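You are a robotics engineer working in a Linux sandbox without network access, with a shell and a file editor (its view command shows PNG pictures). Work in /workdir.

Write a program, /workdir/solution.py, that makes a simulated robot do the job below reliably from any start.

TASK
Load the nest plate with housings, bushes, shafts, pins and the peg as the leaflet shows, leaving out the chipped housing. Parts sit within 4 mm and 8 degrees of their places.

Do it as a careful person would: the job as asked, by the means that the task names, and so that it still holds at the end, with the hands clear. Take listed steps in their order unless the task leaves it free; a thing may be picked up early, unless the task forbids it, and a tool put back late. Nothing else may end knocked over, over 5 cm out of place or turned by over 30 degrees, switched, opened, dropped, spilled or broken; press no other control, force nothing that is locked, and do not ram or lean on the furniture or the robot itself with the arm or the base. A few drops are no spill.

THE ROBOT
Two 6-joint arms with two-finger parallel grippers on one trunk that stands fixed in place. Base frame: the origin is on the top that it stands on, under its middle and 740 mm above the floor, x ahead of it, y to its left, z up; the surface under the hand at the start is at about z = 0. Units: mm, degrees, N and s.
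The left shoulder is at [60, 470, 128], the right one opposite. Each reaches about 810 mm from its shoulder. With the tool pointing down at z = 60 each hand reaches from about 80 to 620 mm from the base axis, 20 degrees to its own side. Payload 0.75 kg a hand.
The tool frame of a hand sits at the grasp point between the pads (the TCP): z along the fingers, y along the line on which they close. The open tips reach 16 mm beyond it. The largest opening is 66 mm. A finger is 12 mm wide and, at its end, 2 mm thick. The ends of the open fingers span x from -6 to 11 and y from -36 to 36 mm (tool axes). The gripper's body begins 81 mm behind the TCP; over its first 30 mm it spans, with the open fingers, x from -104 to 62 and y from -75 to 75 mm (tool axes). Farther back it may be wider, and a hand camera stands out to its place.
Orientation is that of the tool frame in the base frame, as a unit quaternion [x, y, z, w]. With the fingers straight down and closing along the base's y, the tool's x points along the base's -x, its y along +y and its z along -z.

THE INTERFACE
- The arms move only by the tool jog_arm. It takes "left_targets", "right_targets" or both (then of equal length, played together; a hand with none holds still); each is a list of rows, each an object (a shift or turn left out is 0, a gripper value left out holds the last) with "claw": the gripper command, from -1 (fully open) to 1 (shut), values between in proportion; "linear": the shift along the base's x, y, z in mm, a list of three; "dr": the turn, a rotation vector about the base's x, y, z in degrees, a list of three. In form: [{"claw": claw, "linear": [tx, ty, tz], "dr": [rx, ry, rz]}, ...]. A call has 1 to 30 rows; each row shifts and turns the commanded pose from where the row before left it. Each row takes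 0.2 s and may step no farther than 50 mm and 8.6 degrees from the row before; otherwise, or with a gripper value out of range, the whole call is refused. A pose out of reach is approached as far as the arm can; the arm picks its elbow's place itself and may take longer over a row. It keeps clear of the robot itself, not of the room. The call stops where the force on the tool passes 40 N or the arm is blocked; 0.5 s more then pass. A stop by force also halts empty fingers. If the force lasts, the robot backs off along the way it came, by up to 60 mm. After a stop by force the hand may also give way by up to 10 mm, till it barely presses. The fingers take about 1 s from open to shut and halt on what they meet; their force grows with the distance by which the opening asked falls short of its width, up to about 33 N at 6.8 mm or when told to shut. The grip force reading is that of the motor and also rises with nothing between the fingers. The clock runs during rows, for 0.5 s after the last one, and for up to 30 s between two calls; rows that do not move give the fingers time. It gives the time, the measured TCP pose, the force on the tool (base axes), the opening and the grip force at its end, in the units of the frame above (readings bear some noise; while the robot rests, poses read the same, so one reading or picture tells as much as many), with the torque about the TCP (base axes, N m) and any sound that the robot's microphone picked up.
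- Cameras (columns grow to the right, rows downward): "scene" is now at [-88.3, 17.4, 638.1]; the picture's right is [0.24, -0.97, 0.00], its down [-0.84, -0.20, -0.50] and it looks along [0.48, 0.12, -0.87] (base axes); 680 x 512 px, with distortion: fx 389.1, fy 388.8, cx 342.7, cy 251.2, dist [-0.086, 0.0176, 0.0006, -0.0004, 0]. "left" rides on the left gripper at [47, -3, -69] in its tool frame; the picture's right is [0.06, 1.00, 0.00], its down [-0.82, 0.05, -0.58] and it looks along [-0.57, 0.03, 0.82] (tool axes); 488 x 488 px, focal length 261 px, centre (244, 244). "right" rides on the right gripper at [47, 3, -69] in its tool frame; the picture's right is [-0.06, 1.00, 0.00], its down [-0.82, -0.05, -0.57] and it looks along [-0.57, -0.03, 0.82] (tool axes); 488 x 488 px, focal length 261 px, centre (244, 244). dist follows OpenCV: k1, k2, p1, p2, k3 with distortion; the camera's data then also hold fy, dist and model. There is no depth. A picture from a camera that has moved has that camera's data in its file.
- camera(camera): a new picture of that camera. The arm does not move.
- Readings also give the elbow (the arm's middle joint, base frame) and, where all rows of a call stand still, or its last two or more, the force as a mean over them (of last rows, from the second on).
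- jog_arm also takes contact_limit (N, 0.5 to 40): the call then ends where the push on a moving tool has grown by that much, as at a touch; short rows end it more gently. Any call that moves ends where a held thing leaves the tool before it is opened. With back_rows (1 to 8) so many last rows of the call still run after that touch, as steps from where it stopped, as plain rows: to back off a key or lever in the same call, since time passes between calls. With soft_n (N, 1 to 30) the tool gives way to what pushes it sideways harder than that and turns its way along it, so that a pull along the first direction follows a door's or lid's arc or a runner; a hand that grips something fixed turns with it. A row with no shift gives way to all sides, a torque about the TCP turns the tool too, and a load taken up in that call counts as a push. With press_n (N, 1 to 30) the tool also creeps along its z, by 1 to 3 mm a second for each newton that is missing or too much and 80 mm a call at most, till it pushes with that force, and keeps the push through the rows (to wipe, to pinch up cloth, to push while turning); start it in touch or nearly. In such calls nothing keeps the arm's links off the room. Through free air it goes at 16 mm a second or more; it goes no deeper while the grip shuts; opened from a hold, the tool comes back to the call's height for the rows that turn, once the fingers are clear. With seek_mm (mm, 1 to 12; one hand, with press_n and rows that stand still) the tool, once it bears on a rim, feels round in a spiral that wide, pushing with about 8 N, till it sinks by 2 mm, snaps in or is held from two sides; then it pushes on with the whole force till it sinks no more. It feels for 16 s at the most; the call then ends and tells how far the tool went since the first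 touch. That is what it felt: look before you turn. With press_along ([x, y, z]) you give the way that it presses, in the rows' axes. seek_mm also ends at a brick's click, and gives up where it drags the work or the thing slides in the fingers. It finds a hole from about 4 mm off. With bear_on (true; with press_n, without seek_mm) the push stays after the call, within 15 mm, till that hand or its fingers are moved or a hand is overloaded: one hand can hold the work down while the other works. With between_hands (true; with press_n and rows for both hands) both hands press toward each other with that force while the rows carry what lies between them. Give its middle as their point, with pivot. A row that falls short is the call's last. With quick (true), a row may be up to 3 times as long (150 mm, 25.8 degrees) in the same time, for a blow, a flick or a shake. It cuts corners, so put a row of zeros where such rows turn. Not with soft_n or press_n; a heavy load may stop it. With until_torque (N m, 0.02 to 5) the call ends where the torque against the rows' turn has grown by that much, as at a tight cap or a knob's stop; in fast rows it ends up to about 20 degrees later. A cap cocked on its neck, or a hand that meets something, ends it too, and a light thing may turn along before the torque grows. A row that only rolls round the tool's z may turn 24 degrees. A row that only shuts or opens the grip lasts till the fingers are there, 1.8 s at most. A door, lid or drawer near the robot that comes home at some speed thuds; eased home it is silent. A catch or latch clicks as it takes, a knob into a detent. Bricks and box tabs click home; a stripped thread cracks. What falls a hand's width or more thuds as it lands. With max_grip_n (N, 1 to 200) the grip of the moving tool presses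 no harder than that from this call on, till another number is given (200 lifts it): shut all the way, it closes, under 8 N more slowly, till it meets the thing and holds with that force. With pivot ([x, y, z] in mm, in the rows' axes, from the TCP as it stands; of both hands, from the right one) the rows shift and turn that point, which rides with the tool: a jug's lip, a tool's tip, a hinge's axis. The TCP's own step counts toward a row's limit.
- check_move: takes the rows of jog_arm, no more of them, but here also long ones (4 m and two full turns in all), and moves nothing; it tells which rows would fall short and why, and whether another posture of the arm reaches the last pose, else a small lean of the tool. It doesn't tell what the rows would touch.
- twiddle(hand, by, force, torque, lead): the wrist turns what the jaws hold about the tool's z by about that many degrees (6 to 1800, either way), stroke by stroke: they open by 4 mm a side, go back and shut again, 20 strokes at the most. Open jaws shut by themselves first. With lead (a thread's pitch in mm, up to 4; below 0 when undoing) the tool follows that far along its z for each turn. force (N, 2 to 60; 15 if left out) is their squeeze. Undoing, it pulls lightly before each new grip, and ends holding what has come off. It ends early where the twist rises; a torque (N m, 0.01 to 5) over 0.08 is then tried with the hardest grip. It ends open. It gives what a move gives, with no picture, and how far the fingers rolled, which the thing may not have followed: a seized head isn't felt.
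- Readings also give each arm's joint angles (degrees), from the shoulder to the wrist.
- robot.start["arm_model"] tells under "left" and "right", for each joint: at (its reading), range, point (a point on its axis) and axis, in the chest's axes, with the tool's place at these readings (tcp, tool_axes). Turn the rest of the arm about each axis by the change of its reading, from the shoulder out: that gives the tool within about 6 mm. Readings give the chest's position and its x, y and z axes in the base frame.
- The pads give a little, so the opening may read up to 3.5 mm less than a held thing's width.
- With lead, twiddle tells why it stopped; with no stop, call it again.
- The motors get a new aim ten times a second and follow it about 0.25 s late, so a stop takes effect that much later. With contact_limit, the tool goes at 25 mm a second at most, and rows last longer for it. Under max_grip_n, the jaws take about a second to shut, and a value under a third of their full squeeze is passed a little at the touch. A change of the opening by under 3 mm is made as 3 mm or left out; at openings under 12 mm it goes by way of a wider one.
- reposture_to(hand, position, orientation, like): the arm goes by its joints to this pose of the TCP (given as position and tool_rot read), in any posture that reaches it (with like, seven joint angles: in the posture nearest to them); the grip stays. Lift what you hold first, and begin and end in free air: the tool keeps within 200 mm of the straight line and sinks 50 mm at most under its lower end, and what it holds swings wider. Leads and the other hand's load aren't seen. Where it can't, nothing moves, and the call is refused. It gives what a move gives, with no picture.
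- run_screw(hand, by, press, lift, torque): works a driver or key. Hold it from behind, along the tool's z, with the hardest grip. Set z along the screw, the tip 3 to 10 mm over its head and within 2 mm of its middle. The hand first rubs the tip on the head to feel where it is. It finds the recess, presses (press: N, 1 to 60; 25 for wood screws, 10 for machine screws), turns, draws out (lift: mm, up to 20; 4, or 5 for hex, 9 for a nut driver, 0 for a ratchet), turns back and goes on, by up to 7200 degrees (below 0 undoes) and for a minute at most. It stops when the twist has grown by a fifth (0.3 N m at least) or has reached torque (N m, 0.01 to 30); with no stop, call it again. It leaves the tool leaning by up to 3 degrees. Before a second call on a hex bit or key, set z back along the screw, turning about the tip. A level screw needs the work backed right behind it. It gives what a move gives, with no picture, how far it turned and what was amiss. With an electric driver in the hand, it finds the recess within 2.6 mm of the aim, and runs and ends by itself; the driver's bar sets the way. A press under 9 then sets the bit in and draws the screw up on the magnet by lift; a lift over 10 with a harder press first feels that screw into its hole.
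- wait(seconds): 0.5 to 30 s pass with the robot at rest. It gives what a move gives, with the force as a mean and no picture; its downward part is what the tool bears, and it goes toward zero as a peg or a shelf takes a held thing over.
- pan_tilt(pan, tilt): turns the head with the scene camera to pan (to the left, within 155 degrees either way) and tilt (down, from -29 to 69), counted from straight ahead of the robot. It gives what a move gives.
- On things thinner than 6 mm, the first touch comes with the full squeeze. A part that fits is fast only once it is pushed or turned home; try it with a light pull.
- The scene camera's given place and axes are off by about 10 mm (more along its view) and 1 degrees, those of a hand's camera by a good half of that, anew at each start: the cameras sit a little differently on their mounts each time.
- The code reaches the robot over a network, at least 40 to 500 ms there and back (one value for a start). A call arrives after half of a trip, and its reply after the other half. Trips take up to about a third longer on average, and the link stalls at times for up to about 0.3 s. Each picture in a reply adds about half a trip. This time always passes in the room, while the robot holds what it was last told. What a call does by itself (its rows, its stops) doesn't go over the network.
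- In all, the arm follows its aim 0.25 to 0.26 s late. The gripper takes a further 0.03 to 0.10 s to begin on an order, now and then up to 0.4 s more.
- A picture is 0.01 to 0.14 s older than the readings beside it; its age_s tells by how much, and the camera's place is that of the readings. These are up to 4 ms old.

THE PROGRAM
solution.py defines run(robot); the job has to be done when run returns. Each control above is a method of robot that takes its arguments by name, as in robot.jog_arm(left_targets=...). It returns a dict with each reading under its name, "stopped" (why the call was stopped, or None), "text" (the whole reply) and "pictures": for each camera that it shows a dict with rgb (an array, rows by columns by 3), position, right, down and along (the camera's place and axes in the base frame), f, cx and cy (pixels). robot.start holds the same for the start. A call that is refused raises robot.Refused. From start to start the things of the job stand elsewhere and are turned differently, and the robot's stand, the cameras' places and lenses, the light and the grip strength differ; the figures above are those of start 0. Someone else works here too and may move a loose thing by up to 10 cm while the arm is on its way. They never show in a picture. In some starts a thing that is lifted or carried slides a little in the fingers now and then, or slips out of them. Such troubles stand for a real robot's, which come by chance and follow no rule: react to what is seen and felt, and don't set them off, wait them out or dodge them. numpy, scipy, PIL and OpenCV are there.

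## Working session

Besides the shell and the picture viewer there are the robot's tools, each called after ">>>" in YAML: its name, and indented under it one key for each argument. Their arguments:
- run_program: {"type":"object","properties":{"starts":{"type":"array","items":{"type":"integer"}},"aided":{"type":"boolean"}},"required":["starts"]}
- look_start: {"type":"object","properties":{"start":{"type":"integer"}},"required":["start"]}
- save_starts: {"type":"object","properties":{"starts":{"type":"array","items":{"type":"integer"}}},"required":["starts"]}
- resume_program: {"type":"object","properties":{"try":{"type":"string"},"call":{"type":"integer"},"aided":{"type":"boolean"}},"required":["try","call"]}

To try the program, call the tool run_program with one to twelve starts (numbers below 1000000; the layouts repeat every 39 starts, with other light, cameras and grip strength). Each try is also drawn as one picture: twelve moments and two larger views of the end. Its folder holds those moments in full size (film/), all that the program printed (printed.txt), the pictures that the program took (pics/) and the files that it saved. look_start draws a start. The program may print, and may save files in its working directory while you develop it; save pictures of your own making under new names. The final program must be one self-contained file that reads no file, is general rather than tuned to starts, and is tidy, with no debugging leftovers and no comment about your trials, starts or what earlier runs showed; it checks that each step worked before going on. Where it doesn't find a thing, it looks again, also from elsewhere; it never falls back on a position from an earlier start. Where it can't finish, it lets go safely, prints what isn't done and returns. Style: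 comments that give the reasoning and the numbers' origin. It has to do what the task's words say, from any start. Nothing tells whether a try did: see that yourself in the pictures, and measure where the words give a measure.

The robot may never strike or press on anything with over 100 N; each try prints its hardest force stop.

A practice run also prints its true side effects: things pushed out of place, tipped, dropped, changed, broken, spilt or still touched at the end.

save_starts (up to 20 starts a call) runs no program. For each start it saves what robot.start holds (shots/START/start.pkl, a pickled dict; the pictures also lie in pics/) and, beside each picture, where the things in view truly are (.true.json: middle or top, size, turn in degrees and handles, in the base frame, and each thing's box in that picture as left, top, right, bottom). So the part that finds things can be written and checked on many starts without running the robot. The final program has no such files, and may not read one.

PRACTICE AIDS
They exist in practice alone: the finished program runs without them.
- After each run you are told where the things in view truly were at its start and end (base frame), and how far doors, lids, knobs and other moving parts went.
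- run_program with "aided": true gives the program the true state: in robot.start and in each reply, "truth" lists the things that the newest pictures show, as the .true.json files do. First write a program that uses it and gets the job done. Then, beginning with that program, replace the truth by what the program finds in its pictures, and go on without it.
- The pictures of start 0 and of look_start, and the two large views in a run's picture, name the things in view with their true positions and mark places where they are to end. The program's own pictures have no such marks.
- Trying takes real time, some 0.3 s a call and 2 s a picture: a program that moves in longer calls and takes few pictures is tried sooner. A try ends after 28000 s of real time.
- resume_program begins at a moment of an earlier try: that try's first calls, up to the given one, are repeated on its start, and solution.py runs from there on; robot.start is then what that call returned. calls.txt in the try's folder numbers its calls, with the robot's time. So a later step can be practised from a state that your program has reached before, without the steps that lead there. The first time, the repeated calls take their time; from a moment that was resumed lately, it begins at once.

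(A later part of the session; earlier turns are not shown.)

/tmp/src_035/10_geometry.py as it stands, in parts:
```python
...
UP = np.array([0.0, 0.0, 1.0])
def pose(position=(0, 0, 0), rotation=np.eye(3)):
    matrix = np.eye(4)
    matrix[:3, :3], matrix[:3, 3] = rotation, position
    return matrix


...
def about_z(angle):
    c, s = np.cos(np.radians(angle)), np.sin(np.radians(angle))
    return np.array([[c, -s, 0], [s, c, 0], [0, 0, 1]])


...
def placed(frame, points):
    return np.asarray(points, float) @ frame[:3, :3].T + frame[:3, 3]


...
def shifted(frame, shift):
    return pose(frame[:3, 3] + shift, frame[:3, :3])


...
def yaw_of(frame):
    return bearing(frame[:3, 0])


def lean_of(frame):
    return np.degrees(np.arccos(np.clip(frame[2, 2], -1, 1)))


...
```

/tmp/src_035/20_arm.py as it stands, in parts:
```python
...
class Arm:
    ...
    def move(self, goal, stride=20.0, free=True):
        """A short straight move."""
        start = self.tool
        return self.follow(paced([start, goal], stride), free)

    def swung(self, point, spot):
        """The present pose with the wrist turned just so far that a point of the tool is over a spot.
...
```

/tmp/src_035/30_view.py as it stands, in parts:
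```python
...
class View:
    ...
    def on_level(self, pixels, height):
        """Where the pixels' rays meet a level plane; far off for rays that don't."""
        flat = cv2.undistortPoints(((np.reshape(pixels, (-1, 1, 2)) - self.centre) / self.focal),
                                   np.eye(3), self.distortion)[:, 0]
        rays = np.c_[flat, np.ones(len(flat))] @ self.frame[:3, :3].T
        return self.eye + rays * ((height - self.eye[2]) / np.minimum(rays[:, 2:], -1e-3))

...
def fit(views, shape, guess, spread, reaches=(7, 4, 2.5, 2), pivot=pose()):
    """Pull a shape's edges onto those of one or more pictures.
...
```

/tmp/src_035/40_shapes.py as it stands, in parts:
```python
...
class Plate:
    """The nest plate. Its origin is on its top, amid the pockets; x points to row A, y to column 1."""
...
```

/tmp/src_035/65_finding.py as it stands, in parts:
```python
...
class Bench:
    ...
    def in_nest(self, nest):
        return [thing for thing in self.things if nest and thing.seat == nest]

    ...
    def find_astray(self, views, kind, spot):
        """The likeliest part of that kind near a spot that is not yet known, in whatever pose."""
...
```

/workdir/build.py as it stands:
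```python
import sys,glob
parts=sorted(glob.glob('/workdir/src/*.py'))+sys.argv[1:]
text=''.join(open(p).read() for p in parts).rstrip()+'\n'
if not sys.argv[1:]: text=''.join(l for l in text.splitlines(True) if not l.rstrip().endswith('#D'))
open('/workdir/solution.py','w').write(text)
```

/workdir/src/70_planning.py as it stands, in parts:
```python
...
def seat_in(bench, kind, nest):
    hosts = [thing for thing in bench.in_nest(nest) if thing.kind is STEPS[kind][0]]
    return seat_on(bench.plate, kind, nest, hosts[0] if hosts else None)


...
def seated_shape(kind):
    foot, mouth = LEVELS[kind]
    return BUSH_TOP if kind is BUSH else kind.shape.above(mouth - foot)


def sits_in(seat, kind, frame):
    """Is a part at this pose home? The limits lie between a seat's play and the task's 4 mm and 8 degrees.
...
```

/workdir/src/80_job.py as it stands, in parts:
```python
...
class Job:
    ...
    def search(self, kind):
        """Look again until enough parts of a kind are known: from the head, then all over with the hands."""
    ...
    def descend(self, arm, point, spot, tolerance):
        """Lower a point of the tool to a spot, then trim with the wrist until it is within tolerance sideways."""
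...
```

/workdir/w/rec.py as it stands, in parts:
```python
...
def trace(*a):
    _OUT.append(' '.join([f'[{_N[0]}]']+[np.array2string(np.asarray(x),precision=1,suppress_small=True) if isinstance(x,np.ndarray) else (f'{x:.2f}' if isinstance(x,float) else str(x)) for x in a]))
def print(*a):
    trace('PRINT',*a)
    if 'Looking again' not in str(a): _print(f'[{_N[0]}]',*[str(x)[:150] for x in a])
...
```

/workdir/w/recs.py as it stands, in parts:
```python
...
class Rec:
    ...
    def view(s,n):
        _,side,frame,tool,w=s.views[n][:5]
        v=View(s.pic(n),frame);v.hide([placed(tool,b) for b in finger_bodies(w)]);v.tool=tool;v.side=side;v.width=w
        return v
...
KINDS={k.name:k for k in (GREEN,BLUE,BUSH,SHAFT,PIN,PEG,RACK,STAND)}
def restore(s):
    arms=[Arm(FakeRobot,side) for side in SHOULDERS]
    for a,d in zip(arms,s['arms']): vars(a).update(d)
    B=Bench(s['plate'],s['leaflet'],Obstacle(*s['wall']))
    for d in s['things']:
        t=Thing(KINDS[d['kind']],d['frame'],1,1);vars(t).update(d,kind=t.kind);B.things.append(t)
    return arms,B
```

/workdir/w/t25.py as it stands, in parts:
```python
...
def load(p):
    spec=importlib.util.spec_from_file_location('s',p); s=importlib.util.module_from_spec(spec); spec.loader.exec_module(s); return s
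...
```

```bash
cd /workdir; cat > w/craft3.py <<'E'

# dev only: let housings go off-centre, so that they lie on the rim; stop after the housings
_rng=np.random.default_rng(int(time.time()*1e6)%2**31)
_pl=Job.plunge;_STAGED=[0]
def _p3(self,arm,aim,level,tolerance):
    if self.load.kind.period and not self.load.astray and _STAGED[0]<3 and _rng.random()<.7:
        _STAGED[0]+=1
        off=about_z(yaw_of(self.bench.plate)+90*_rng.integers(4)+_rng.uniform(-25,25))[:,0]*_rng.uniform(2.0,3.2)
        foot=self.held[:3,3]
        self.descend(arm,foot,np.r_[(aim+off)[:2],level+9],0.5)
        arm.move(shifted(arm.swung(foot,aim+off),(level-placed(arm.tool,foot)[2])*UP),4,free=False)
        trace('DROP staged rim',off,placed(arm.tool,foot)-np.r_[aim[:2],level])
        return True
    return _pl(self,arm,aim,level,tolerance)
Job.plunge=_p3
_td=Job.to_do
Job.to_do=lambda self:[x for x in _td(self) if x[0].period]
E
python3 build.py w/rec.py w/craft3.py
```

```text
(no output)
```

>>> run_program:
  starts: [348,358,359,360,361,362,363,364]
  aided: true

```text
start 348: the program ran to its end; ended at 499 s after 251 calls; force stops 0; side effects: none; picture: runs/036_start348/film.png
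truly, at the start (base frame, mm): printed housing middle [366.0, 357.0, 10.0], turned 61.0 degrees; printed housing middle [262.0, 495.0, 12.0], turned -33.0 degrees; flanged bush middle [411.0, -190.0, 11.0], turned 149.0 degrees; steel shaft middle [237.0, -203.0, 38.0], turned -88.0 degrees; thick pin middle [353.0, -330.0, 29.0], turned 162.0 degrees; printed housing middle [575.0, 483.0, 10.0], turned -21.0 degrees; printed housing middle [349.0, 534.0, 12.0], turned 109.0 degrees; flanged bush middle [456.0, -38.0, 11.0], turned -170.0 degrees; steel shaft middle [239.0, -259.0, 38.0], turned -88.0 degrees; thick pin middle [413.0, -272.0, 29.0], turned 145.0 degrees; printed housing middle [598.0, 396.0, 10.0], turned 169.0 degrees; printed housing middle [481.0, 508.0, 12.0], turned 132.0 degrees; flanged bush middle [492.0, 118.0, 11.0], turned -40.0 degrees; steel shaft middle [240.0, -315.0, 38.0], turned -88.0 degrees; thick pin middle [109.0, -58.0, 29.0], turned -163.0 degrees; ready peg middle [475.0, -110.0, 17.0], turned 47.0 degrees
truly, at the end (base frame, mm): printed housing middle [369.0, 213.0, 24.0], turned 90.0 degrees; printed housing middle [369.0, 127.0, 26.0], turned -89.0 degrees; flanged bush middle [411.0, -190.0, 11.0], turned 149.0 degrees; steel shaft middle [237.0, -203.0, 38.0], turned -88.0 degrees; thick pin middle [353.0, -330.0, 29.0], turned 162.0 degrees; printed housing middle [282.0, 126.0, 24.0], turned -90.0 degrees; printed housing middle [281.0, 212.0, 26.0], turned 90.0 degrees; flanged bush middle [456.0, -38.0, 11.0], turned -170.0 degrees; steel shaft middle [239.0, -259.0, 38.0], turned -88.0 degrees; thick pin middle [413.0, -272.0, 29.0], turned 145.0 degrees; printed housing middle [367.0, 43.0, 24.0], turned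 90.0 degrees; printed housing middle [283.0, 41.0, 26.0], turned 90.0 degrees; flanged bush middle [492.0, 118.0, 11.0], turned -40.0 degrees; steel shaft middle [240.0, -315.0, 38.0], turned -88.0 degrees; thick pin middle [109.0, -58.0, 29.0], turned -163.0 degrees; ready peg middle [475.0, -110.0, 17.0], turned 47.0 degrees
[251] The plate is loaded.

start 358: the program ran to its end; ended at 474 s after 270 calls; force stops 0; side effects: none; picture: runs/036_start358/film.png
truly, at the start (base frame, mm): printed housing middle [129.0, 38.0, 10.0], turned -161.0 degrees; printed housing middle [81.0, 255.0, 12.0], turned -55.0 degrees; flanged bush middle [396.0, -230.0, 11.0], turned 54.0 degrees; steel shaft middle [219.0, -272.0, 38.0], turned -92.0 degrees; thick pin middle [113.0, -322.0, 29.0], turned -88.0 degrees; printed housing middle [273.0, 408.0, 10.0], turned -28.0 degrees; printed housing middle [456.0, 517.0, 12.0], turned -3.0 degrees; flanged bush middle [332.0, -465.0, 11.0], turned 41.0 degrees; steel shaft middle [217.0, -327.0, 38.0], turned -92.0 degrees; thick pin middle [434.0, -147.0, 29.0], turned -62.0 degrees; printed housing middle [431.0, 390.0, 10.0], turned 16.0 degrees; printed housing middle [168.0, 296.0, 12.0], turned 90.0 degrees; flanged bush middle [356.0, -353.0, 11.0], turned 164.0 degrees; steel shaft middle [214.0, -383.0, 38.0], turned -92.0 degrees; thick pin middle [125.0, -112.0, 29.0], turned 111.0 degrees; ready peg middle [385.0, 10.0, 17.0], turned -171.0 degrees
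truly, at the end (base frame, mm): printed housing middle [318.0, -58.0, 24.0], turned -90.0 degrees; printed housing middle [232.0, 112.0, 26.0], turned -90.0 degrees; flanged bush middle [396.0, -230.0, 11.0], turned 54.0 degrees; steel shaft middle [219.0, -272.0, 38.0], turned -92.0 degrees; thick pin middle [113.0, -322.0, 29.0], turned -88.0 degrees; printed housing middle [232.0, 29.0, 26.0], turned -90.0 degrees; printed housing middle [231.0, -59.0, 26.0], turned -90.0 degrees; flanged bush middle [332.0, -465.0, 11.0], turned 41.0 degrees; steel shaft middle [217.0, -327.0, 38.0], turned -92.0 degrees; thick pin middle [434.0, -147.0, 29.0], turned -62.0 degrees; printed housing middle [317.0, 112.0, 24.0], turned -90.0 degrees; printed housing middle [318.0, 27.0, 26.0], turned 90.0 degrees; flanged bush middle [356.0, -353.0, 11.0], turned 164.0 degrees; steel shaft middle [214.0, -383.0, 38.0], turned -92.0 degrees; thick pin middle [125.0, -112.0, 29.0], turned 111.0 degrees; ready peg middle [385.0, 10.0, 17.0], turned -171.0 degrees
[270] The plate is loaded.

start 359: the program ran to its end; ended at 478 s after 284 calls; force stops 0; side effects: none; picture: runs/036_start359/film.png
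truly, at the start (base frame, mm): printed housing middle [96.0, 97.0, 10.0], turned -179.0 degrees; printed housing middle [142.0, 613.0, 12.0], turned 97.0 degrees; flanged bush middle [105.0, -41.0, 11.0], turned 45.0 degrees; steel shaft middle [198.0, -149.0, 38.0], turned -89.0 degrees; thick pin middle [536.0, -74.0, 29.0], turned -101.0 degrees; printed housing middle [285.0, 505.0, 10.0], turned 26.0 degrees; printed housing middle [566.0, 526.0, 12.0], turned -31.0 degrees; flanged bush middle [174.0, -42.0, 11.0], turned 109.0 degrees; steel shaft middle [200.0, -205.0, 38.0], turned -89.0 degrees; thick pin middle [362.0, -225.0, 29.0], turned 18.0 degrees; printed housing middle [194.0, 384.0, 10.0], turned 133.0 degrees; printed housing middle [59.0, 245.0, 12.0], turned -142.0 degrees; flanged bush middle [316.0, -359.0, 11.0], turned -163.0 degrees; steel shaft middle [201.0, -261.0, 38.0], turned -89.0 degrees; thick pin middle [441.0, -252.0, 29.0], turned 101.0 degrees; ready peg middle [446.0, 117.0, 17.0], turned 126.0 degrees
truly, at the end (base frame, mm): printed housing middle [317.0, 92.0, 24.0], turned -90.0 degrees; printed housing middle [317.0, 178.0, 26.0], turned 90.0 degrees; flanged bush middle [105.0, -41.0, 11.0], turned 45.0 degrees; steel shaft middle [198.0, -149.0, 38.0], turned -89.0 degrees; thick pin middle [536.0, -74.0, 29.0], turned -101.0 degrees; printed housing middle [232.0, 176.0, 24.0], turned -90.0 degrees; printed housing middle [233.0, 261.0, 26.0], turned -90.0 degrees; flanged bush middle [174.0, -42.0, 11.0], turned 109.0 degrees; steel shaft middle [200.0, -205.0, 38.0], turned -89.0 degrees; thick pin middle [362.0, -225.0, 29.0], turned 18.0 degrees; printed housing middle [319.0, 263.0, 24.0], turned -90.0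 degrees; printed housing middle [233.0, 91.0, 26.0], turned -90.0 degrees; flanged bush middle [316.0, -359.0, 11.0], turned -163.0 degrees; steel shaft middle [201.0, -261.0, 38.0], turned -89.0 degrees; thick pin middle [441.0, -252.0, 29.0], turned 101.0 degrees; ready peg middle [446.0, 117.0, 17.0], turned 126.0 degrees
[284] The plate is loaded.

start 360: the program ran to its end; ended at 422 s after 217 calls; force stops 0; side effects: none; picture: runs/036_start360/film.png
truly, at the start (base frame, mm): printed housing middle [210.0, 387.0, 10.0], turned -125.0 degrees; printed housing middle [228.0, 532.0, 12.0], turned 70.0 degrees; flanged bush middle [194.0, -357.0, 11.0], turned -45.0 degrees; steel shaft middle [212.0, -159.0, 38.0], turned -88.0 degrees; thick pin middle [79.0, -141.0, 29.0], turned -96.0 degrees; printed housing middle [356.0, 503.0, 10.0], turned -92.0 degrees; printed housing middle [369.0, 615.0, 12.0], turned -15.0 degrees; flanged bush middle [131.0, 40.0, 11.0], turned 144.0 degrees; steel shaft middle [214.0, -215.0, 38.0], turned -88.0 degrees; thick pin middle [404.0, -128.0, 29.0], turned -107.0 degrees; printed housing middle [460.0, 487.0, 10.0], turned 163.0 degrees; printed housing middle [410.0, 60.0, 12.0], turned -27.0 degrees; flanged bush middle [138.0, -78.0, 11.0], turned -34.0 degrees; steel shaft middle [216.0, -271.0, 38.0], turned -88.0 degrees; thick pin middle [360.0, -388.0, 29.0], turned 124.0 degrees; ready peg middle [340.0, -141.0, 17.0], turned -18.0 degrees
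truly, at the end (base frame, mm): printed housing middle [319.0, 42.0, 24.0], turned 90.0 degrees; printed housing middle [319.0, 126.0, 26.0], turned 90.0 degrees; flanged bush middle [194.0, -357.0, 11.0], turned -45.0 degrees; steel shaft middle [212.0, -159.0, 38.0], turned -88.0 degrees; thick pin middle [79.0, -141.0, 29.0], turned -96.0 degrees; printed housing middle [232.0, 126.0, 24.0], turned -90.0 degrees; printed housing middle [232.0, 211.0, 26.0], turned -90.0 degrees; flanged bush middle [131.0, 40.0, 11.0], turned 144.0 degrees; steel shaft middle [214.0, -215.0, 38.0], turned -88.0 degrees; thick pin middle [404.0, -128.0, 29.0], turned -107.0 degrees; printed housing middle [318.0, 211.0, 24.0], turned 90.0 degrees; printed housing middle [232.0, 42.0, 26.0], turned -90.0 degrees; flanged bush middle [138.0, -78.0, 11.0], turned -34.0 degrees; steel shaft middle [216.0, -271.0, 38.0], turned -88.0 degrees; thick pin middle [360.0, -388.0, 29.0], turned 124.0 degrees; ready peg middle [340.0, -141.0, 17.0], turned -18.0 degrees
[217] The plate is loaded.

start 361: the program ran to its end; ended at 354 s after 219 calls; force stops 0; side effects: none; picture: runs/036_start361/film.png
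truly, at the start (base frame, mm): printed housing middle [267.0, 373.0, 10.0], turned 166.0 degrees; printed housing middle [317.0, 521.0, 12.0], turned -110.0 degrees; flanged bush middle [460.0, 95.0, 11.0], turned -51.0 degrees; steel shaft middle [294.0, -152.0, 38.0], turned -65.0 degrees; thick pin middle [189.0, 111.0, 29.0], turned -153.0 degrees; printed housing middle [595.0, 507.0, 10.0], turned 11.0 degrees; printed housing middle [398.0, 535.0, 12.0], turned -1.0 degrees; flanged bush middle [167.0, -192.0, 11.0], turned 161.0 degrees; steel shaft middle [317.0, -202.0, 38.0], turned -65.0 degrees; thick pin middle [508.0, -349.0, 29.0], turned 144.0 degrees; printed housing middle [499.0, 552.0, 10.0], turned 63.0 degrees; printed housing middle [568.0, 424.0, 12.0], turned 26.0 degrees; flanged bush middle [624.0, -149.0, 11.0], turned -28.0 degrees; steel shaft middle [341.0, -253.0, 38.0], turned -65.0 degrees; thick pin middle [201.0, -98.0, 29.0], turned -73.0 degrees; ready peg middle [559.0, -180.0, 17.0], turned 41.0 degrees
truly, at the end (base frame, mm): printed housing middle [367.0, 91.0, 24.0], turned 90.0 degrees; printed housing middle [282.0, 262.0, 26.0], turned -90.0 degrees; flanged bush middle [460.0, 95.0, 11.0], turned -51.0 degrees; steel shaft middle [294.0, -152.0, 38.0], turned -65.0 degrees; thick pin middle [189.0, 111.0, 29.0], turned -153.0 degrees; printed housing middle [283.0, 176.0, 24.0], turned -90.0 degrees; printed housing middle [281.0, 93.0, 26.0], turned -90.0 degrees; flanged bush middle [167.0, -192.0, 11.0], turned 161.0 degrees; steel shaft middle [317.0, -202.0, 38.0], turned -65.0 degrees; thick pin middle [508.0, -349.0, 29.0], turned 144.0 degrees; printed housing middle [369.0, 261.0, 24.0], turned 90.0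 degrees; printed housing middle [369.0, 177.0, 26.0], turned 90.0 degrees; flanged bush middle [624.0, -149.0, 11.0], turned -28.0 degrees; steel shaft middle [341.0, -253.0, 38.0], turned -65.0 degrees; thick pin middle [201.0, -98.0, 29.0], turned -73.0 degrees; ready peg middle [559.0, -180.0, 17.0], turned 41.0 degrees
[219] The plate is loaded.

start 362: the program ran to its end; ended at 460 s after 260 calls; force stops 0; side effects: none; picture: runs/036_start362/film.png
truly, at the start (base frame, mm): printed housing middle [631.0, 194.0, 10.0], turned 28.0 degrees; printed housing middle [154.0, 233.0, 12.0], turned 109.0 degrees; flanged bush middle [236.0, -471.0, 11.0], turned 143.0 degrees; steel shaft middle [309.0, -403.0, 38.0], turned -88.0 degrees; thick pin middle [361.0, -333.0, 29.0], turned -74.0 degrees; printed housing middle [187.0, -65.0, 10.0], turned 70.0 degrees; printed housing middle [465.0, 181.0, 12.0], turned 40.0 degrees; flanged bush middle [465.0, -54.0, 11.0], turned 153.0 degrees; steel shaft middle [311.0, -459.0, 38.0], turned -88.0 degrees; thick pin middle [233.0, -349.0, 29.0], turned 15.0 degrees; printed housing middle [265.0, 128.0, 10.0], turned -88.0 degrees; printed housing middle [349.0, 89.0, 12.0], turned 85.0 degrees; flanged bush middle [593.0, -423.0, 11.0], turned -66.0 degrees; steel shaft middle [314.0, -515.0, 38.0], turned -88.0 degrees; thick pin middle [489.0, -523.0, 29.0], turned 23.0 degrees; ready peg middle [172.0, -599.0, 17.0], turned 107.0 degrees
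truly, at the end (base frame, mm): printed housing middle [282.0, -124.0, 24.0], turned -90.0 degrees; printed housing middle [282.0, -39.0, 26.0], turned 89.0 degrees; flanged bush middle [236.0, -471.0, 11.0], turned 143.0 degrees; steel shaft middle [309.0, -403.0, 38.0], turned -88.0 degrees; thick pin middle [361.0, -333.0, 29.0], turned -74.0 degrees; printed housing middle [368.0, -207.0, 24.0], turned 90.0 degrees; printed housing middle [281.0, -207.0, 26.0], turned -90.0 degrees; flanged bush middle [465.0, -54.0, 11.0], turned 153.0 degrees; steel shaft middle [311.0, -459.0, 38.0], turned -88.0 degrees; thick pin middle [233.0, -349.0, 29.0], turned 15.0 degrees; printed housing middle [368.0, -39.0, 24.0], turned -90.0 degrees; printed housing middle [369.0, -124.0, 26.0], turned 90.0 degrees; flanged bush middle [593.0, -423.0, 11.0], turned -66.0 degrees; steel shaft middle [314.0, -515.0, 38.0], turned -88.0 degrees; thick pin middle [489.0, -523.0, 29.0], turned 23.0 degrees; ready peg middle [172.0, -599.0, 17.0], turned 107.0 degrees
[260] The plate is loaded.

start 363: the program ran to its end; ended at 548 s after 328 calls; force stops 0; side effects: none; picture: runs/036_start363/film.png
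truly, at the start (base frame, mm): printed housing middle [138.0, 124.0, 10.0], turned -62.0 degrees; printed housing middle [424.0, 398.0, 12.0], turned -110.0 degrees; flanged bush middle [494.0, -6.0, 11.0], turned 93.0 degrees; steel shaft middle [252.0, -254.0, 38.0], turned -95.0 degrees; thick pin middle [484.0, -145.0, 29.0], turned 143.0 degrees; printed housing middle [326.0, 415.0, 10.0], turned 69.0 degrees; printed housing middle [347.0, 296.0, 12.0], turned 91.0 degrees; flanged bush middle [61.0, -219.0, 11.0], turned -178.0 degrees; steel shaft middle [247.0, -310.0, 38.0], turned -95.0 degrees; thick pin middle [378.0, -156.0, 29.0], turned 109.0 degrees; printed housing middle [235.0, 334.0, 10.0], turned 123.0 degrees; printed housing middle [542.0, 409.0, 12.0], turned 62.0 degrees; flanged bush middle [223.0, -175.0, 11.0], turned -156.0 degrees; steel shaft middle [242.0, -366.0, 38.0], turned -95.0 degrees; thick pin middle [384.0, -412.0, 29.0], turned 173.0 degrees; ready peg middle [426.0, -103.0, 17.0], turned 135.0 degrees
truly, at the end (base frame, mm): printed housing middle [368.0, 162.0, 24.0], turned -90.0 degrees; printed housing middle [369.0, 77.0, 26.0], turned -90.0 degrees; flanged bush middle [494.0, -6.0, 11.0], turned 93.0 degrees; steel shaft middle [252.0, -254.0, 38.0], turned -95.0 degrees; thick pin middle [484.0, -145.0, 29.0], turned 143.0 degrees; printed housing middle [281.0, 78.0, 24.0], turned 90.0 degrees; printed housing middle [281.0, 161.0, 26.0], turned 90.0 degrees; flanged bush middle [61.0, -219.0, 11.0], turned -178.0 degrees; steel shaft middle [247.0, -310.0, 38.0], turned -95.0 degrees; thick pin middle [378.0, -156.0, 29.0], turned 109.0 degrees; printed housing middle [367.0, -7.0, 24.0], turned 90.0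 degrees; printed housing middle [282.0, -7.0, 26.0], turned -90.0 degrees; flanged bush middle [223.0, -175.0, 11.0], turned -156.0 degrees; steel shaft middle [242.0, -366.0, 38.0], turned -95.0 degrees; thick pin middle [384.0, -412.0, 29.0], turned 173.0 degrees; ready peg middle [426.0, -103.0, 17.0], turned 135.0 degrees
[328] The plate is loaded.

start 364: the program ran to its end; ended at 529 s after 285 calls; force stops 0; side effects: none; picture: runs/036_start364/film.png
truly, at the start (base frame, mm): printed housing middle [314.0, 335.0, 10.0], turned -111.0 degrees; printed housing middle [148.0, 249.0, 12.0], turned -29.0 degrees; flanged bush middle [177.0, 8.0, 11.0], turned 103.0 degrees; steel shaft middle [364.0, -128.0, 38.0], turned -85.0 degrees; thick pin middle [505.0, -37.0, 29.0], turned -65.0 degrees; printed housing middle [601.0, 397.0, 10.0], turned -15.0 degrees; printed housing middle [382.0, 466.0, 12.0], turned 37.0 degrees; flanged bush middle [642.0, -224.0, 11.0], turned 38.0 degrees; steel shaft middle [368.0, -184.0, 38.0], turned -85.0 degrees; thick pin middle [411.0, -383.0, 29.0], turned -64.0 degrees; printed housing middle [473.0, 514.0, 10.0], turned -9.0 degrees; printed housing middle [464.0, 132.0, 12.0], turned 45.0 degrees; flanged bush middle [86.0, -66.0, 11.0], turned -165.0 degrees; steel shaft middle [373.0, -240.0, 38.0], turned -85.0 degrees; thick pin middle [224.0, -188.0, 29.0], turned -85.0 degrees; ready peg middle [228.0, -115.0, 17.0], turned -113.0 degrees
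truly, at the end (base frame, mm): printed housing middle [282.0, 127.0, 24.0], turned -90.0 degrees; printed housing middle [282.0, 213.0, 26.0], turned -90.0 degrees; flanged bush middle [177.0, 8.0, 11.0], turned 103.0 degrees; steel shaft middle [364.0, -128.0, 38.0], turned -85.0 degrees; thick pin middle [505.0, -37.0, 29.0], turned -65.0 degrees; printed housing middle [368.0, 43.0, 24.0], turned -90.0 degrees; printed housing middle [281.0, 41.0, 26.0], turned -90.0 degrees; flanged bush middle [642.0, -224.0, 11.0], turned 38.0 degrees; steel shaft middle [368.0, -184.0, 38.0], turned -85.0 degrees; thick pin middle [411.0, -383.0, 29.0], turned -64.0 degrees; printed housing middle [368.0, 211.0, 24.0], turned -90.0 degrees; printed housing middle [367.0, 127.0, 26.0], turned 90.0 degrees; flanged bush middle [86.0, -66.0, 11.0], turned -165.0 degrees; steel shaft middle [373.0, -240.0, 38.0], turned -85.0 degrees; thick pin middle [224.0, -188.0, 29.0], turned -85.0 degrees; ready peg middle [228.0, -115.0, 17.0], turned -113.0 degrees
[285] The plate is loaded.
```

```bash
cd /workdir; cat > w/t42.py <<'E'
exec(open('/workdir/w/recs.py').read())
import re,os
for d in sorted(glob.glob(f'/workdir/runs/{sys.argv[1]}*')):
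    R=Rec(os.path.basename(d));S=pickle.load(open(d+'/states.pkl','rb'));print('==',d[-12:]);plate=S[min(S)]['plate'];rim=None;staged=False
    for l in open(d+'/trace.txt'):
        if 'DROP staged' in l: staged=True
        if m:=re.match(r'\[(\d+)\] +rim (\S+)',l): rim=float(m.group(2))
        if m:=re.match(r'\[(\d+)\] +seen (\w+) housing (\w+) \[(.*?)\] ([\d.]+) (.*)',l):
            n=int(m.group(1));spot=placed(plate,Plate.NESTS[m.group(3)])
            T=[t for t in R.log[n-1][2].get('truth') or [] if t['name']=='printed housing' and np.hypot(*(t['centre']-spot)[:2])<15]
            if T and (T[0]['tilt']>0 or staged or float(m.group(5))<.57): print(n,'staged'*staged,m.group(2),m.group(3),'rim',rim,'sure',m.group(5),m.group(4),m.group(6),'TRUE tilt',T[0]['tilt'],T[0]['centre'])
            staged=False
        if re.search('found|PRINT Look',l) and 'chipped' not in l: print('   ',l.strip()[:110])
E
python3 w/t42.py 036
```

```text
== 036_start348
83 staged green B2 rim -0.1 sure 0.97 -0.9  0.3  0.  -0.  -0.   0.  [1.] TRUE tilt 0 [282.0, 126.0, 24.0]
    [93] PRINT Looking again: the fingers missed a green housing.
    [100]   found [604.1 389.7  10. ] lean 0.00 0.90 cpu 3.33
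153 staged blue B1 rim 0.22 sure 0.00 -3.7 -0.2  0.   0.   0.1  1.6 [1.] TRUE tilt 4 [282.0, 208.0, 28.0]
    [153] PRINT Looking again: a blue housing does not seem to sit in B1.
160  blue B1 rim 0.08 sure 0.00 -4.3 -1.   0.6 -0.1  0.2  0.7 [1. 1. 1.] TRUE tilt 4 [282.0, 208.0, 28.0]
    [160]   found [288.  206.5  27.7] lean 3.90 0.92 cpu 3.57
215 staged blue A2 rim -0.05 sure 0.93  0.9 -0.7  0.   0.  -0.1  0.7 [1.] TRUE tilt 0 [369.0, 127.0, 26.0]
237  blue B1 rim 0.04 sure 0.00 -0.1  1.2  0.   0.  -0.   0.4 [1.] TRUE tilt 0 [281.0, 212.0, 26.0]
    [237] PRINT Looking again: a blue housing does not seem to sit in B1.
== 036_start358
58 staged green B2 rim 0.06 sure 0.00  1.4 -0.5  0.   0.   0.1  0.3 [1.] TRUE tilt 4 [232.0, 29.0, 26.0]
    [58] PRINT Looking again: a green housing does not seem to sit in B2.
65  green B2 rim -0.04 sure 0.90  2.5 -0.6  0.8 -0.  -0.1 -0.4 [1. 1. 1.] TRUE tilt 4 [232.0, 29.0, 26.0]
71  green B2 rim 0.05 sure 0.00  1.7  0.1  0.5  0.  -0.  -0.2 [0.9 1.  1. ] TRUE tilt 4 [232.0, 29.0, 26.0]
77  green B2 rim -0.01 sure 0.87  3.  -0.5  1.  -0.  -0.1 -0.5 [1. 1. 1.] TRUE tilt 4 [232.0, 29.0, 26.0]
104 staged green A1 rim -0.09 sure 0.97  0.   0.6 -0.   0.  -0.  -0.2 [1.] TRUE tilt 0 [317.0, 112.0, 24.0]
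133 staged green A3 rim 0.03 sure 0.32 -0.3 -1.1  0.   0.  -0.  -1.4 [1.] TRUE tilt 5 [311.0, -58.0, 26.0]
    [133] PRINT Looking again: a green housing does not seem to sit in A3.
140  green A3 rim 0.18 sure 0.00  0.7  4.9  0.4  0.1 -0.  -2.9 [1. 1. 1.] TRUE tilt 5 [311.0, -58.0, 26.0]
    [140]   found [310.  -52.8  26.4] lean 5.23 0.81 cpu 3.34
146  green B2 rim 0.01 sure 0.82  3.4 -0.6  0.9 -0.  -0.1 -0.4 [1.  0.9 1. ] TRUE tilt 4 [232.0, 29.0, 26.0]
    [215] PRINT Looking again: a blue housing has gone from under the hand.
    [222]   found [538.2 507.8  11.5] lean 0.00 0.84 cpu 3.46
    [228]   found [537.4 507.1  11.5] lean 0.00 0.95 cpu 3.72
235  green B2 rim 0.07 sure 0.00  1.9  0.1  0.6  0.1 -0.  -0.5 [0.9 1.  1. ] TRUE tilt 4 [232.0, 29.0, 26.0]
241  green B2 rim 0.01 sure 0.81  2.6 -0.6  0.9  0.  -0.1 -1.  [1. 1. 1.] TRUE tilt 4 [232.0, 29.0, 26.0]
269  green B2 rim 0.01 sure 0.81  2.   0.3  0.7  0.1 -0.  -0.4 [0.9 1.  1. ] TRUE tilt 4 [232.0, 29.0, 26.0]
== 036_start359
86 staged green A3 rim 0.59 sure 0.00  1.  -0.7  0.  -0.  -0.   0.4 [1.] TRUE tilt 5 [323.0, 93.0, 26.0]
    [86] PRINT Looking again: a green housing does not seem to sit in A3.
93  green A3 rim 0.12 sure 0.00  1.4 -4.6  0.4 -0.1 -0.   0.2 [1. 1. 1.] TRUE tilt 5 [323.0, 93.0, 26.0]
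    [93]   found [321.7  93.5  26.9] lean 6.34 0.88 cpu 3.57
    [107] PRINT Looking again: stopped in row 6 (left hand): the held thing left the tool.
115  green A3 rim 0.08 sure 0.00  0.6 -4.1  0.6 -0.1  0.   1.6 [1. 1. 1.] TRUE tilt 5 [321.0, 92.0, 26.0]
    [115]   found [320.7  92.6  26.6] lean 5.67 0.88 cpu 3.34
171 staged green A1 rim -0.13 sure 0.91  1.4 -0.8  0.  -0.   0.   0.6 [1.] TRUE tilt 0 [319.0, 263.0, 24.0]
199 staged blue A2 rim 0.24 sure 0.00  3.  -1.   0.  -0.  -0.1 -0.7 [1.] TRUE tilt 4 [318.0, 180.0, 28.0]
    [199] PRINT Looking again: a blue housing does not seem to sit in A2.
206  blue A2 rim 0.16 sure 0.00  4.   0.   0.7 -0.  -0.1 -1.2 [1. 1. 1.] TRUE tilt 4 [318.0, 180.0, 28.0]
    [206]   found [316.6 180.6  27.8] lean 4.27 0.93 cpu 3.82
== 036_start360
60 staged green B2 rim 0.3 sure 0.00  1.3  0.6  0.  -0.   0.   0.  [1.] TRUE tilt 4 [231.0, 121.0, 26.0]
    [60] PRINT Looking again: a green housing does not seem to sit in B2.
67  green B2 rim 0.11 sure 0.00 -6.1  0.5  0.4  0.   0.1  0.7 [1. 1. 1.] TRUE tilt 4 [231.0, 121.0, 26.0]
    [67]   found [226.3 121.   26.7] lean 4.68 0.88 cpu 3.07
138 staged green A3 rim -0.09 sure 0.90  0.2 -1.   0.   0.   0.   0.5 [1.] TRUE tilt 0 [319.0, 42.0, 24.0]
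189 staged blue B3 rim -0.11 sure 0.89 -0.7  0.5  0.  -0.   0.   0.  [1.] TRUE tilt 0 [232.0, 42.0, 26.0]
== 036_start361
125 staged blue B3 rim -0.13 sure 0.94  1.3  1.6 -0.   0.1  0.  -0.3 [1.] TRUE tilt 0 [281.0, 93.0, 26.0]
178 staged blue A2 rim 0.52 sure 0.00 -0.1  0.8  0.  -0.   0.  -1.7 [0.9] TRUE tilt 5 [372.0, 177.0, 28.0]
    [178] PRINT Looking again: a blue housing does not seem to sit in A2.
185  blue A2 rim 0.14 sure 0.00 -0.1 -4.   0.2 -0.1  0.  -0.3 [1. 1. 1.] TRUE tilt 5 [372.0, 177.0, 28.0]
    [185]   found [362.8 177.2  27.9] lean 5.24 0.93 cpu 3.70
== 036_start362
82 staged green A1 rim -0.14 sure 0.95 -0.4  0.4  0.   0.  -0.   0.3 [1.] TRUE tilt 0 [368.0, -39.0, 24.0]
    [97] PRINT Looking again: a green housing could not be seen all round.
    [118] PRINT Looking again: stopped in row 5 (left hand): the held thing left the tool.
    [126]   found [154.9  -4.   10. ] lean 0.00 0.90 cpu 3.48
158 staged green B2 rim -0.07 sure 0.92 -1.3 -0.1 -0.   0.  -0.1  0.1 [1.] TRUE tilt 0 [282.0, -124.0, 24.0]
209 staged blue A2 rim -0.19 sure 0.83 -2.7 -1.3  0.   0.1  0.  -0.1 [0.9] TRUE tilt 0 [369.0, -124.0, 26.0]
== 036_start363
110 staged green A3 rim 0.45 sure 0.00 -1.2 -1.1  0.  -0.  -0.  -1.7 [1.] TRUE tilt 5 [371.0, -9.0, 26.0]
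    [110] PRINT Looking again: a green housing does not seem to sit in A3.
117  green A3 rim 0.07 sure 0.00 -1.2 -3.6  0.6 -0.   0.  -1.4 [1. 1. 1.] TRUE tilt 5 [371.0, -9.0, 26.0]
    [117]   found [373.3  -6.8  26.9] lean 6.34 0.85 cpu 3.68
    [154] PRINT Looking again: a blue housing has gone from under the hand.
    [161]   found [539.8 501.9  11.5] lean 0.00 0.96 cpu 3.50
    [167]   found [539.9 501.3  11.5] lean 0.00 0.93 cpu 3.35
200 staged blue B1 rim 0.43 sure 0.00 -0.3 -3.   0.1 -0.  -0.1 -0.  [1.] TRUE tilt 5 [286.0, 161.0, 28.0]
    [200] PRINT Looking again: a blue housing does not seem to sit in B1.
207  blue B1 rim 0.12 sure 0.00 -1.  -4.6  0.2 -0.1 -0.  -1.1 [1. 1. 1.] TRUE tilt 5 [286.0, 161.0, 28.0]
    [207]   found [286.1 162.8  28. ] lean 5.40 0.90 cpu 3.69
259 staged blue A2 rim 0.18 sure 0.00 -1.5  2.6  0.   0.1  0.   0.3 [1.] TRUE tilt 5 [365.0, 76.0, 28.0]
    [259] PRINT Looking again: a blue housing does not seem to sit in A2.
266  blue A2 rim 0.16 sure 0.00 -1.   3.8  0.5  0.1  0.   1.1 [1. 1. 1.] TRUE tilt 5 [365.0, 76.0, 28.0]
    [266]   found [366.3  78.5  27.8] lean 5.00 0.90 cpu 3.19
== 036_start364
63 staged green B2 rim 0.01 sure 0.33  0.8  0.8  0.  -0.   0.   0.1 [1.] TRUE tilt 5 [289.0, 128.0, 26.0]
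    [63] PRINT Looking again: a green housing does not seem to sit in B2.
70  green B2 rim -0.0 sure 0.34  0.9  0.6 -0.1 -0.  -0.  -0.5 [1. 1. 1.] TRUE tilt 5 [289.0, 128.0, 26.0]
    [70]   found [291.  128.5  27. ] lean 6.42 0.87 cpu 3.40
168 staged blue B3 rim 0.49 sure 0.00  1.5  0.7  0.  -0.   0.  -0.8 [1.] TRUE tilt 4 [281.0, 38.0, 28.0]
    [168] PRINT Looking again: a blue housing does not seem to sit in B3.
175  blue B3 rim 0.13 sure 0.00 -4.4  0.4  0.5 -0.   0.2 -0.5 [1. 1. 1.] TRUE tilt 4 [281.0, 38.0, 28.0]
    [175]   found [284.1  38.3  27.7] lean 3.86 0.93 cpu 3.56
228  blue B1 rim 0.07 sure 0.00  1.3  0.6 -0.  -0.   0.   0.3 [1.] TRUE tilt 0 [282.0, 213.0, 26.0]
    [228] PRINT Looking again: a blue housing does not seem to sit in B1.
241  blue B3 rim 0.08 sure 0.00 -0.5  0.7  0.1 -0.2  0.   0.  [1.  0.5 1. ] TRUE tilt 0 [281.0, 41.0, 26.0]
272 staged blue A2 rim -0.05 sure 0.95  0.4  0.6 -0.  -0.1 -0.   0.1 [1.] TRUE tilt 0 [367.0, 127.0, 26.0]
278  blue B3 rim 0.08 sure 0.00 -0.6  0.5  0.  -0.1  0.  -0.1 [1.  0.5 1. ] TRUE tilt 0 [281.0, 41.0, 26.0]
```

```bash
cd /workdir; cat > w/t43.py <<'E'
exec(open('/workdir/w/recs.py').read())
from multiprocessing import Pool
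import re,os
def cases(d):
    out=[]
    try: R=Rec(os.path.basename(d));S=pickle.load(open(d+'/states.pkl','rb'))
    except Exception: return out
    if R.dir!=d: return out
    lines=open(d+'/trace.txt').read().split('\n')
    if int(re.match(r'\[(\d+)',lines[0]).group(1))>60: return out
    done=set()
    for l in lines:
        m=re.match(r'\[(\d+)\] +seen (\w+) housing (\w+) \[(.*?)\] ([\d.]+) \[(.*)\]',l)
        if not m or len(m.group(6).split())!=3: continue
        n=int(m.group(1));ns=sorted(k for k in R.views if k<=n)[-3:];s=S[max(k for k in S if k<ns[0])];nest=m.group(3);kind=KINDS[m.group(2)+' housing']
        try: arms,B=restore(s);views=[R.view(k) for k in ns]
        except IndexError: return out
        if len(B.in_nest(nest))>1: continue
        seat=seat_in(B,kind,nest);spot=seat.frame[:3,3]*[1,1,0]
        mid=np.mean([v.on_level(v.centre,0)[0] for v in views],0)
        if min(float(x) for x in m.group(6).split())<.9 : continue
        T=[t for k in ns for t in R.log[k-1][2].get('truth') or [] if t['name']=='printed housing' and np.hypot(*(t['centre']-spot)[:2])<20]
        if not T: continue
        B.things=[t for t in B.things if t.seat!=nest]
        t=B.find_astray(views,kind,spot)
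        lv=fit(views,seated_shape(kind),seat.frame,[1.5,1.5,.3,.2,.2,3],(5,3,2,2),pose(kind.height/2*UP))
        f=fit(views,kind.shape,lv.frame,[3,3,2,5,5,3],(5,3,2,2),pose(kind.height/2*UP))
        out.append((os.path.basename(d),n,nest,T[0]['tilt'],round(lean_of(t.frame),1),round(t.rating,2),sits_in(seat,kind,t.frame),(t.middle-placed(seat.frame,kind.height/2*UP)).round(1),round(lean_of(f.frame),1)))
    return out
if __name__=='__main__':
    O=sum(Pool(2).map(cases,sorted(glob.glob('/workdir/runs/03[56]_start*')),1),[])
    for o in sorted(O,key=lambda o:(o[3],o[4])): print(*o)
E
time python3 w/t43.py
```

```text
036_start362 133 A3 0 0.2 0.85 True [0.3 0.7 0.1] 0.3
036_start362 259 A2 0 0.2 0.86 True [ 1.  -0.9  0.1] 0.1
035_start348 446 A2 0 0.3 0.89 True [ 0.6 -0.8  0.2] 1.0
035_start352 335 A2 0 0.3 0.85 True [ 1.5 -0.5  0.2] 0.6
035_start352 335 B2 0 0.3 0.8 True [-0.2  0.7  0.2] 0.8
035_start347 224 A2 0 0.4 0.92 True [ 0.4 -0.2  0.2] 0.4
035_start349 464 A2 0 0.4 0.88 True [ 1.3 -0.9  0.2] 0.4
036_start359 99 B2 0 0.4 0.87 True [-0.2 -0.7  0.2] 0.4
036_start362 259 A3 0 0.4 0.84 True [0.1 0.7 0.2] 0.4
036_start359 212 B2 0 0.5 0.86 True [ 0.2 -0.7  0.3] 0.3
035_start352 267 B2 0 0.6 0.84 True [0.  0.8 0.4] 0.7
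035_start355 326 A2 0 0.6 0.9 True [-0.1  0.1  0.4] 0.6
036_start359 283 A3 0 0.6 0.86 True [-0.6 -0.5  0.3] 0.6
035_start352 123 B2 0 0.7 0.82 True [0.1 0.6 0.4] 0.8
035_start355 176 B2 0 0.7 0.89 True [0.1 0.1 0.4] 0.7
035_start357 196 B2 0 0.7 0.87 True [-0.1 -0.5  0.4] 0.7
036_start364 284 B3 0 0.7 0.93 True [-0.7 -0.7  0.4] 0.8
035_start351 389 A2 0 0.8 0.93 True [-1.2  0.9  0.5] 1.3
035_start353 371 A2 0 0.8 0.92 True [-0.5 -0.2  0.4] 0.8
036_start360 216 A2 0 0.8 0.89 True [ 0.9 -0.7  0.4] 0.8
036_start360 216 B2 0 0.8 0.88 True [ 0.1 -0.6  0.5] 0.9
036_start364 247 B3 0 0.8 0.92 True [-0.5 -0.6  0.5] 0.8
035_start347 224 B2 0 1.0 0.92 True [0.5 0.9 0.6] 0.9
035_start347 354 B3 0 1.1 0.94 True [0.4 0.1 0.6] 1.4
035_start348 310 A2 0 1.1 0.89 True [ 0.3 -0.9  0.6] 1.2
036_start361 218 A2 0 1.1 0.9 True [1.4 0.4 0.7] 1.1
035_start352 568 A2 0 1.2 0.93 True [ 1.2 -0.5  0.7] 1.1
036_start348 166 B2 0 1.2 0.82 True [-0.3 -0.8  0.7] 0.5
035_start347 354 A2 0 1.3 0.91 True [ 0.3 -0.1  0.7] 1.3
035_start348 310 B2 0 1.3 0.87 True [ 0.2 -0.9  0.7] 1.2
035_start352 434 A2 0 1.3 0.92 True [ 0.7 -1.2  0.5] 1.2
036_start359 283 A2 0 1.3 0.91 True [-0.2  0.8  0.8] 1.2
036_start358 235 A2 0 1.6 0.93 True [-0.6 -0.3  0.9] 1.6
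035_start352 267 A3 0 1.7 0.86 True [-0.5  1.   0.9] 1.2
036_start348 250 A2 0 1.8 0.9 True [ 0.8 -0.3  1. ] 0.7
035_start355 176 A2 0 1.9 0.89 True [-0.4 -0.2  1.1] 1.8
035_start357 296 B2 0 2.0 0.89 True [-0.4 -0.6  1.1] 1.0
036_start348 244 B1 0 2.0 0.9 True [ 0.1 -0.6  1. ] 0.4
036_start364 235 B1 0 2.0 0.91 True [-0.2  0.5  1. ] 1.2
036_start363 174 B2 0 2.1 0.85 True [-1.3  1.4  1.1] 2.1
036_start363 123 B2 0 2.2 0.82 True [-1.6  1.2  1.2] 2.0
036_start363 213 B2 0 2.3 0.82 True [-1.1  1.4  1.3] 2.1
036_start363 327 A2 0 2.4 0.9 True [0.9 0.2 1.3] 2.3
036_start364 278 A2 0 2.4 0.92 True [-1.   0.4  1.3] 2.2
035_start348 165 B2 0 2.5 0.86 False [-0.2 -0.4  1.3] 0.6
035_start351 322 A2 0 2.5 0.9 False [-1.1  1.1  1.5] 2.4
035_start346 528 A2 0 2.6 0.89 False [0.7 0.1 1.5] 2.5
036_start359 121 B2 0 2.6 0.84 False [-0.5 -0.5  1.2] 1.1
036_start361 191 B2 0 2.6 0.88 False [ 0.6 -0.4  1.5] 1.6
036_start358 269 B3 0 2.7 0.9 False [-1.4 -1.2  1.4] 2.4
036_start359 283 B2 0 2.9 0.87 False [-0.2 -0.5  1.4] 0.5
035_start354 485 A2 0 3.1 0.93 False [-1.1  1.4  1.5] 1.4
035_start354 430 A2 0 3.2 0.94 False [-1.1  1.6  1.6] 1.2
036_start361 218 B2 0 3.4 0.86 False [ 1.4 -0.5  1.8] 1.1
036_start348 107 B2 0 3.5 0.8 False [-0.7 -0.8  1.5] 0.4
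036_start363 327 B2 0 3.6 0.85 False [-1.6  1.3  2. ] 1.9
035_start356 320 B2 0 3.7 0.79 False [-0.7 -0.5  2. ] 3.7
036_start348 250 B2 0 4.8 0.82 False [-0.7 -0.7  2.1] 0.5
035_start356 320 A3 0 5.0 0.85 False [ 0.8 -1.1  2.1] 1.8
036_start358 146 B2 4 0.5 0.86 True [0.5 3.  0.3] 0.6
036_start358 235 B2 4 1.2 0.84 True [-0.1  2.5  0.7] 1.1
036_start358 269 B2 4 1.7 0.85 True [-0.3  2.4  0.8] 2.8
036_start358 77 B2 4 1.8 0.89 True [0.6 3.2 0.9] 1.1
036_start358 65 B2 4 3.0 0.86 False [0.5 2.6 1.6] 3.1
036_start358 241 B2 4 3.2 0.86 False [0.1 2.6 1.9] 1.5
036_start358 71 B2 4 3.6 0.86 False [-0.1  2.   1.8] 3.2
036_start348 160 B1 4 3.9 0.92 False [ 0.7 -3.8  2. ] 3.9
036_start364 175 B3 4 3.9 0.93 False [-0.7 -3.8  2. ] 3.8
036_start359 206 A2 4 4.2 0.94 False [0.  3.4 2.2] 4.2
036_start360 67 B2 4 4.7 0.88 False [-0.8 -5.6  2.5] 4.5
036_start358 140 A3 5 4.1 0.81 False [-5.5  0.8  2.3] 4.9
036_start363 266 A2 5 5.0 0.9 False [-3.2 -1.   2.1] 4.9
036_start361 185 A2 5 5.2 0.93 False [3.6 0.  2.2] 5.2
036_start363 207 B1 5 5.4 0.9 False [ 4.1 -1.   2.3] 5.4
036_start359 115 A3 5 5.7 0.88 False [3.4 0.7 2.4] 5.5
036_start363 117 A3 5 6.3 0.85 False [ 2.6 -0.9  2.7] 5.0
036_start359 93 A3 5 6.4 0.88 False [4.3 1.6 2.7] 6.3
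036_start364 70 B2 5 6.4 0.87 False [7.  1.  2.8] 6.4
real	2m22.541s
user	4m37.658s
sys	0m0.793s
```

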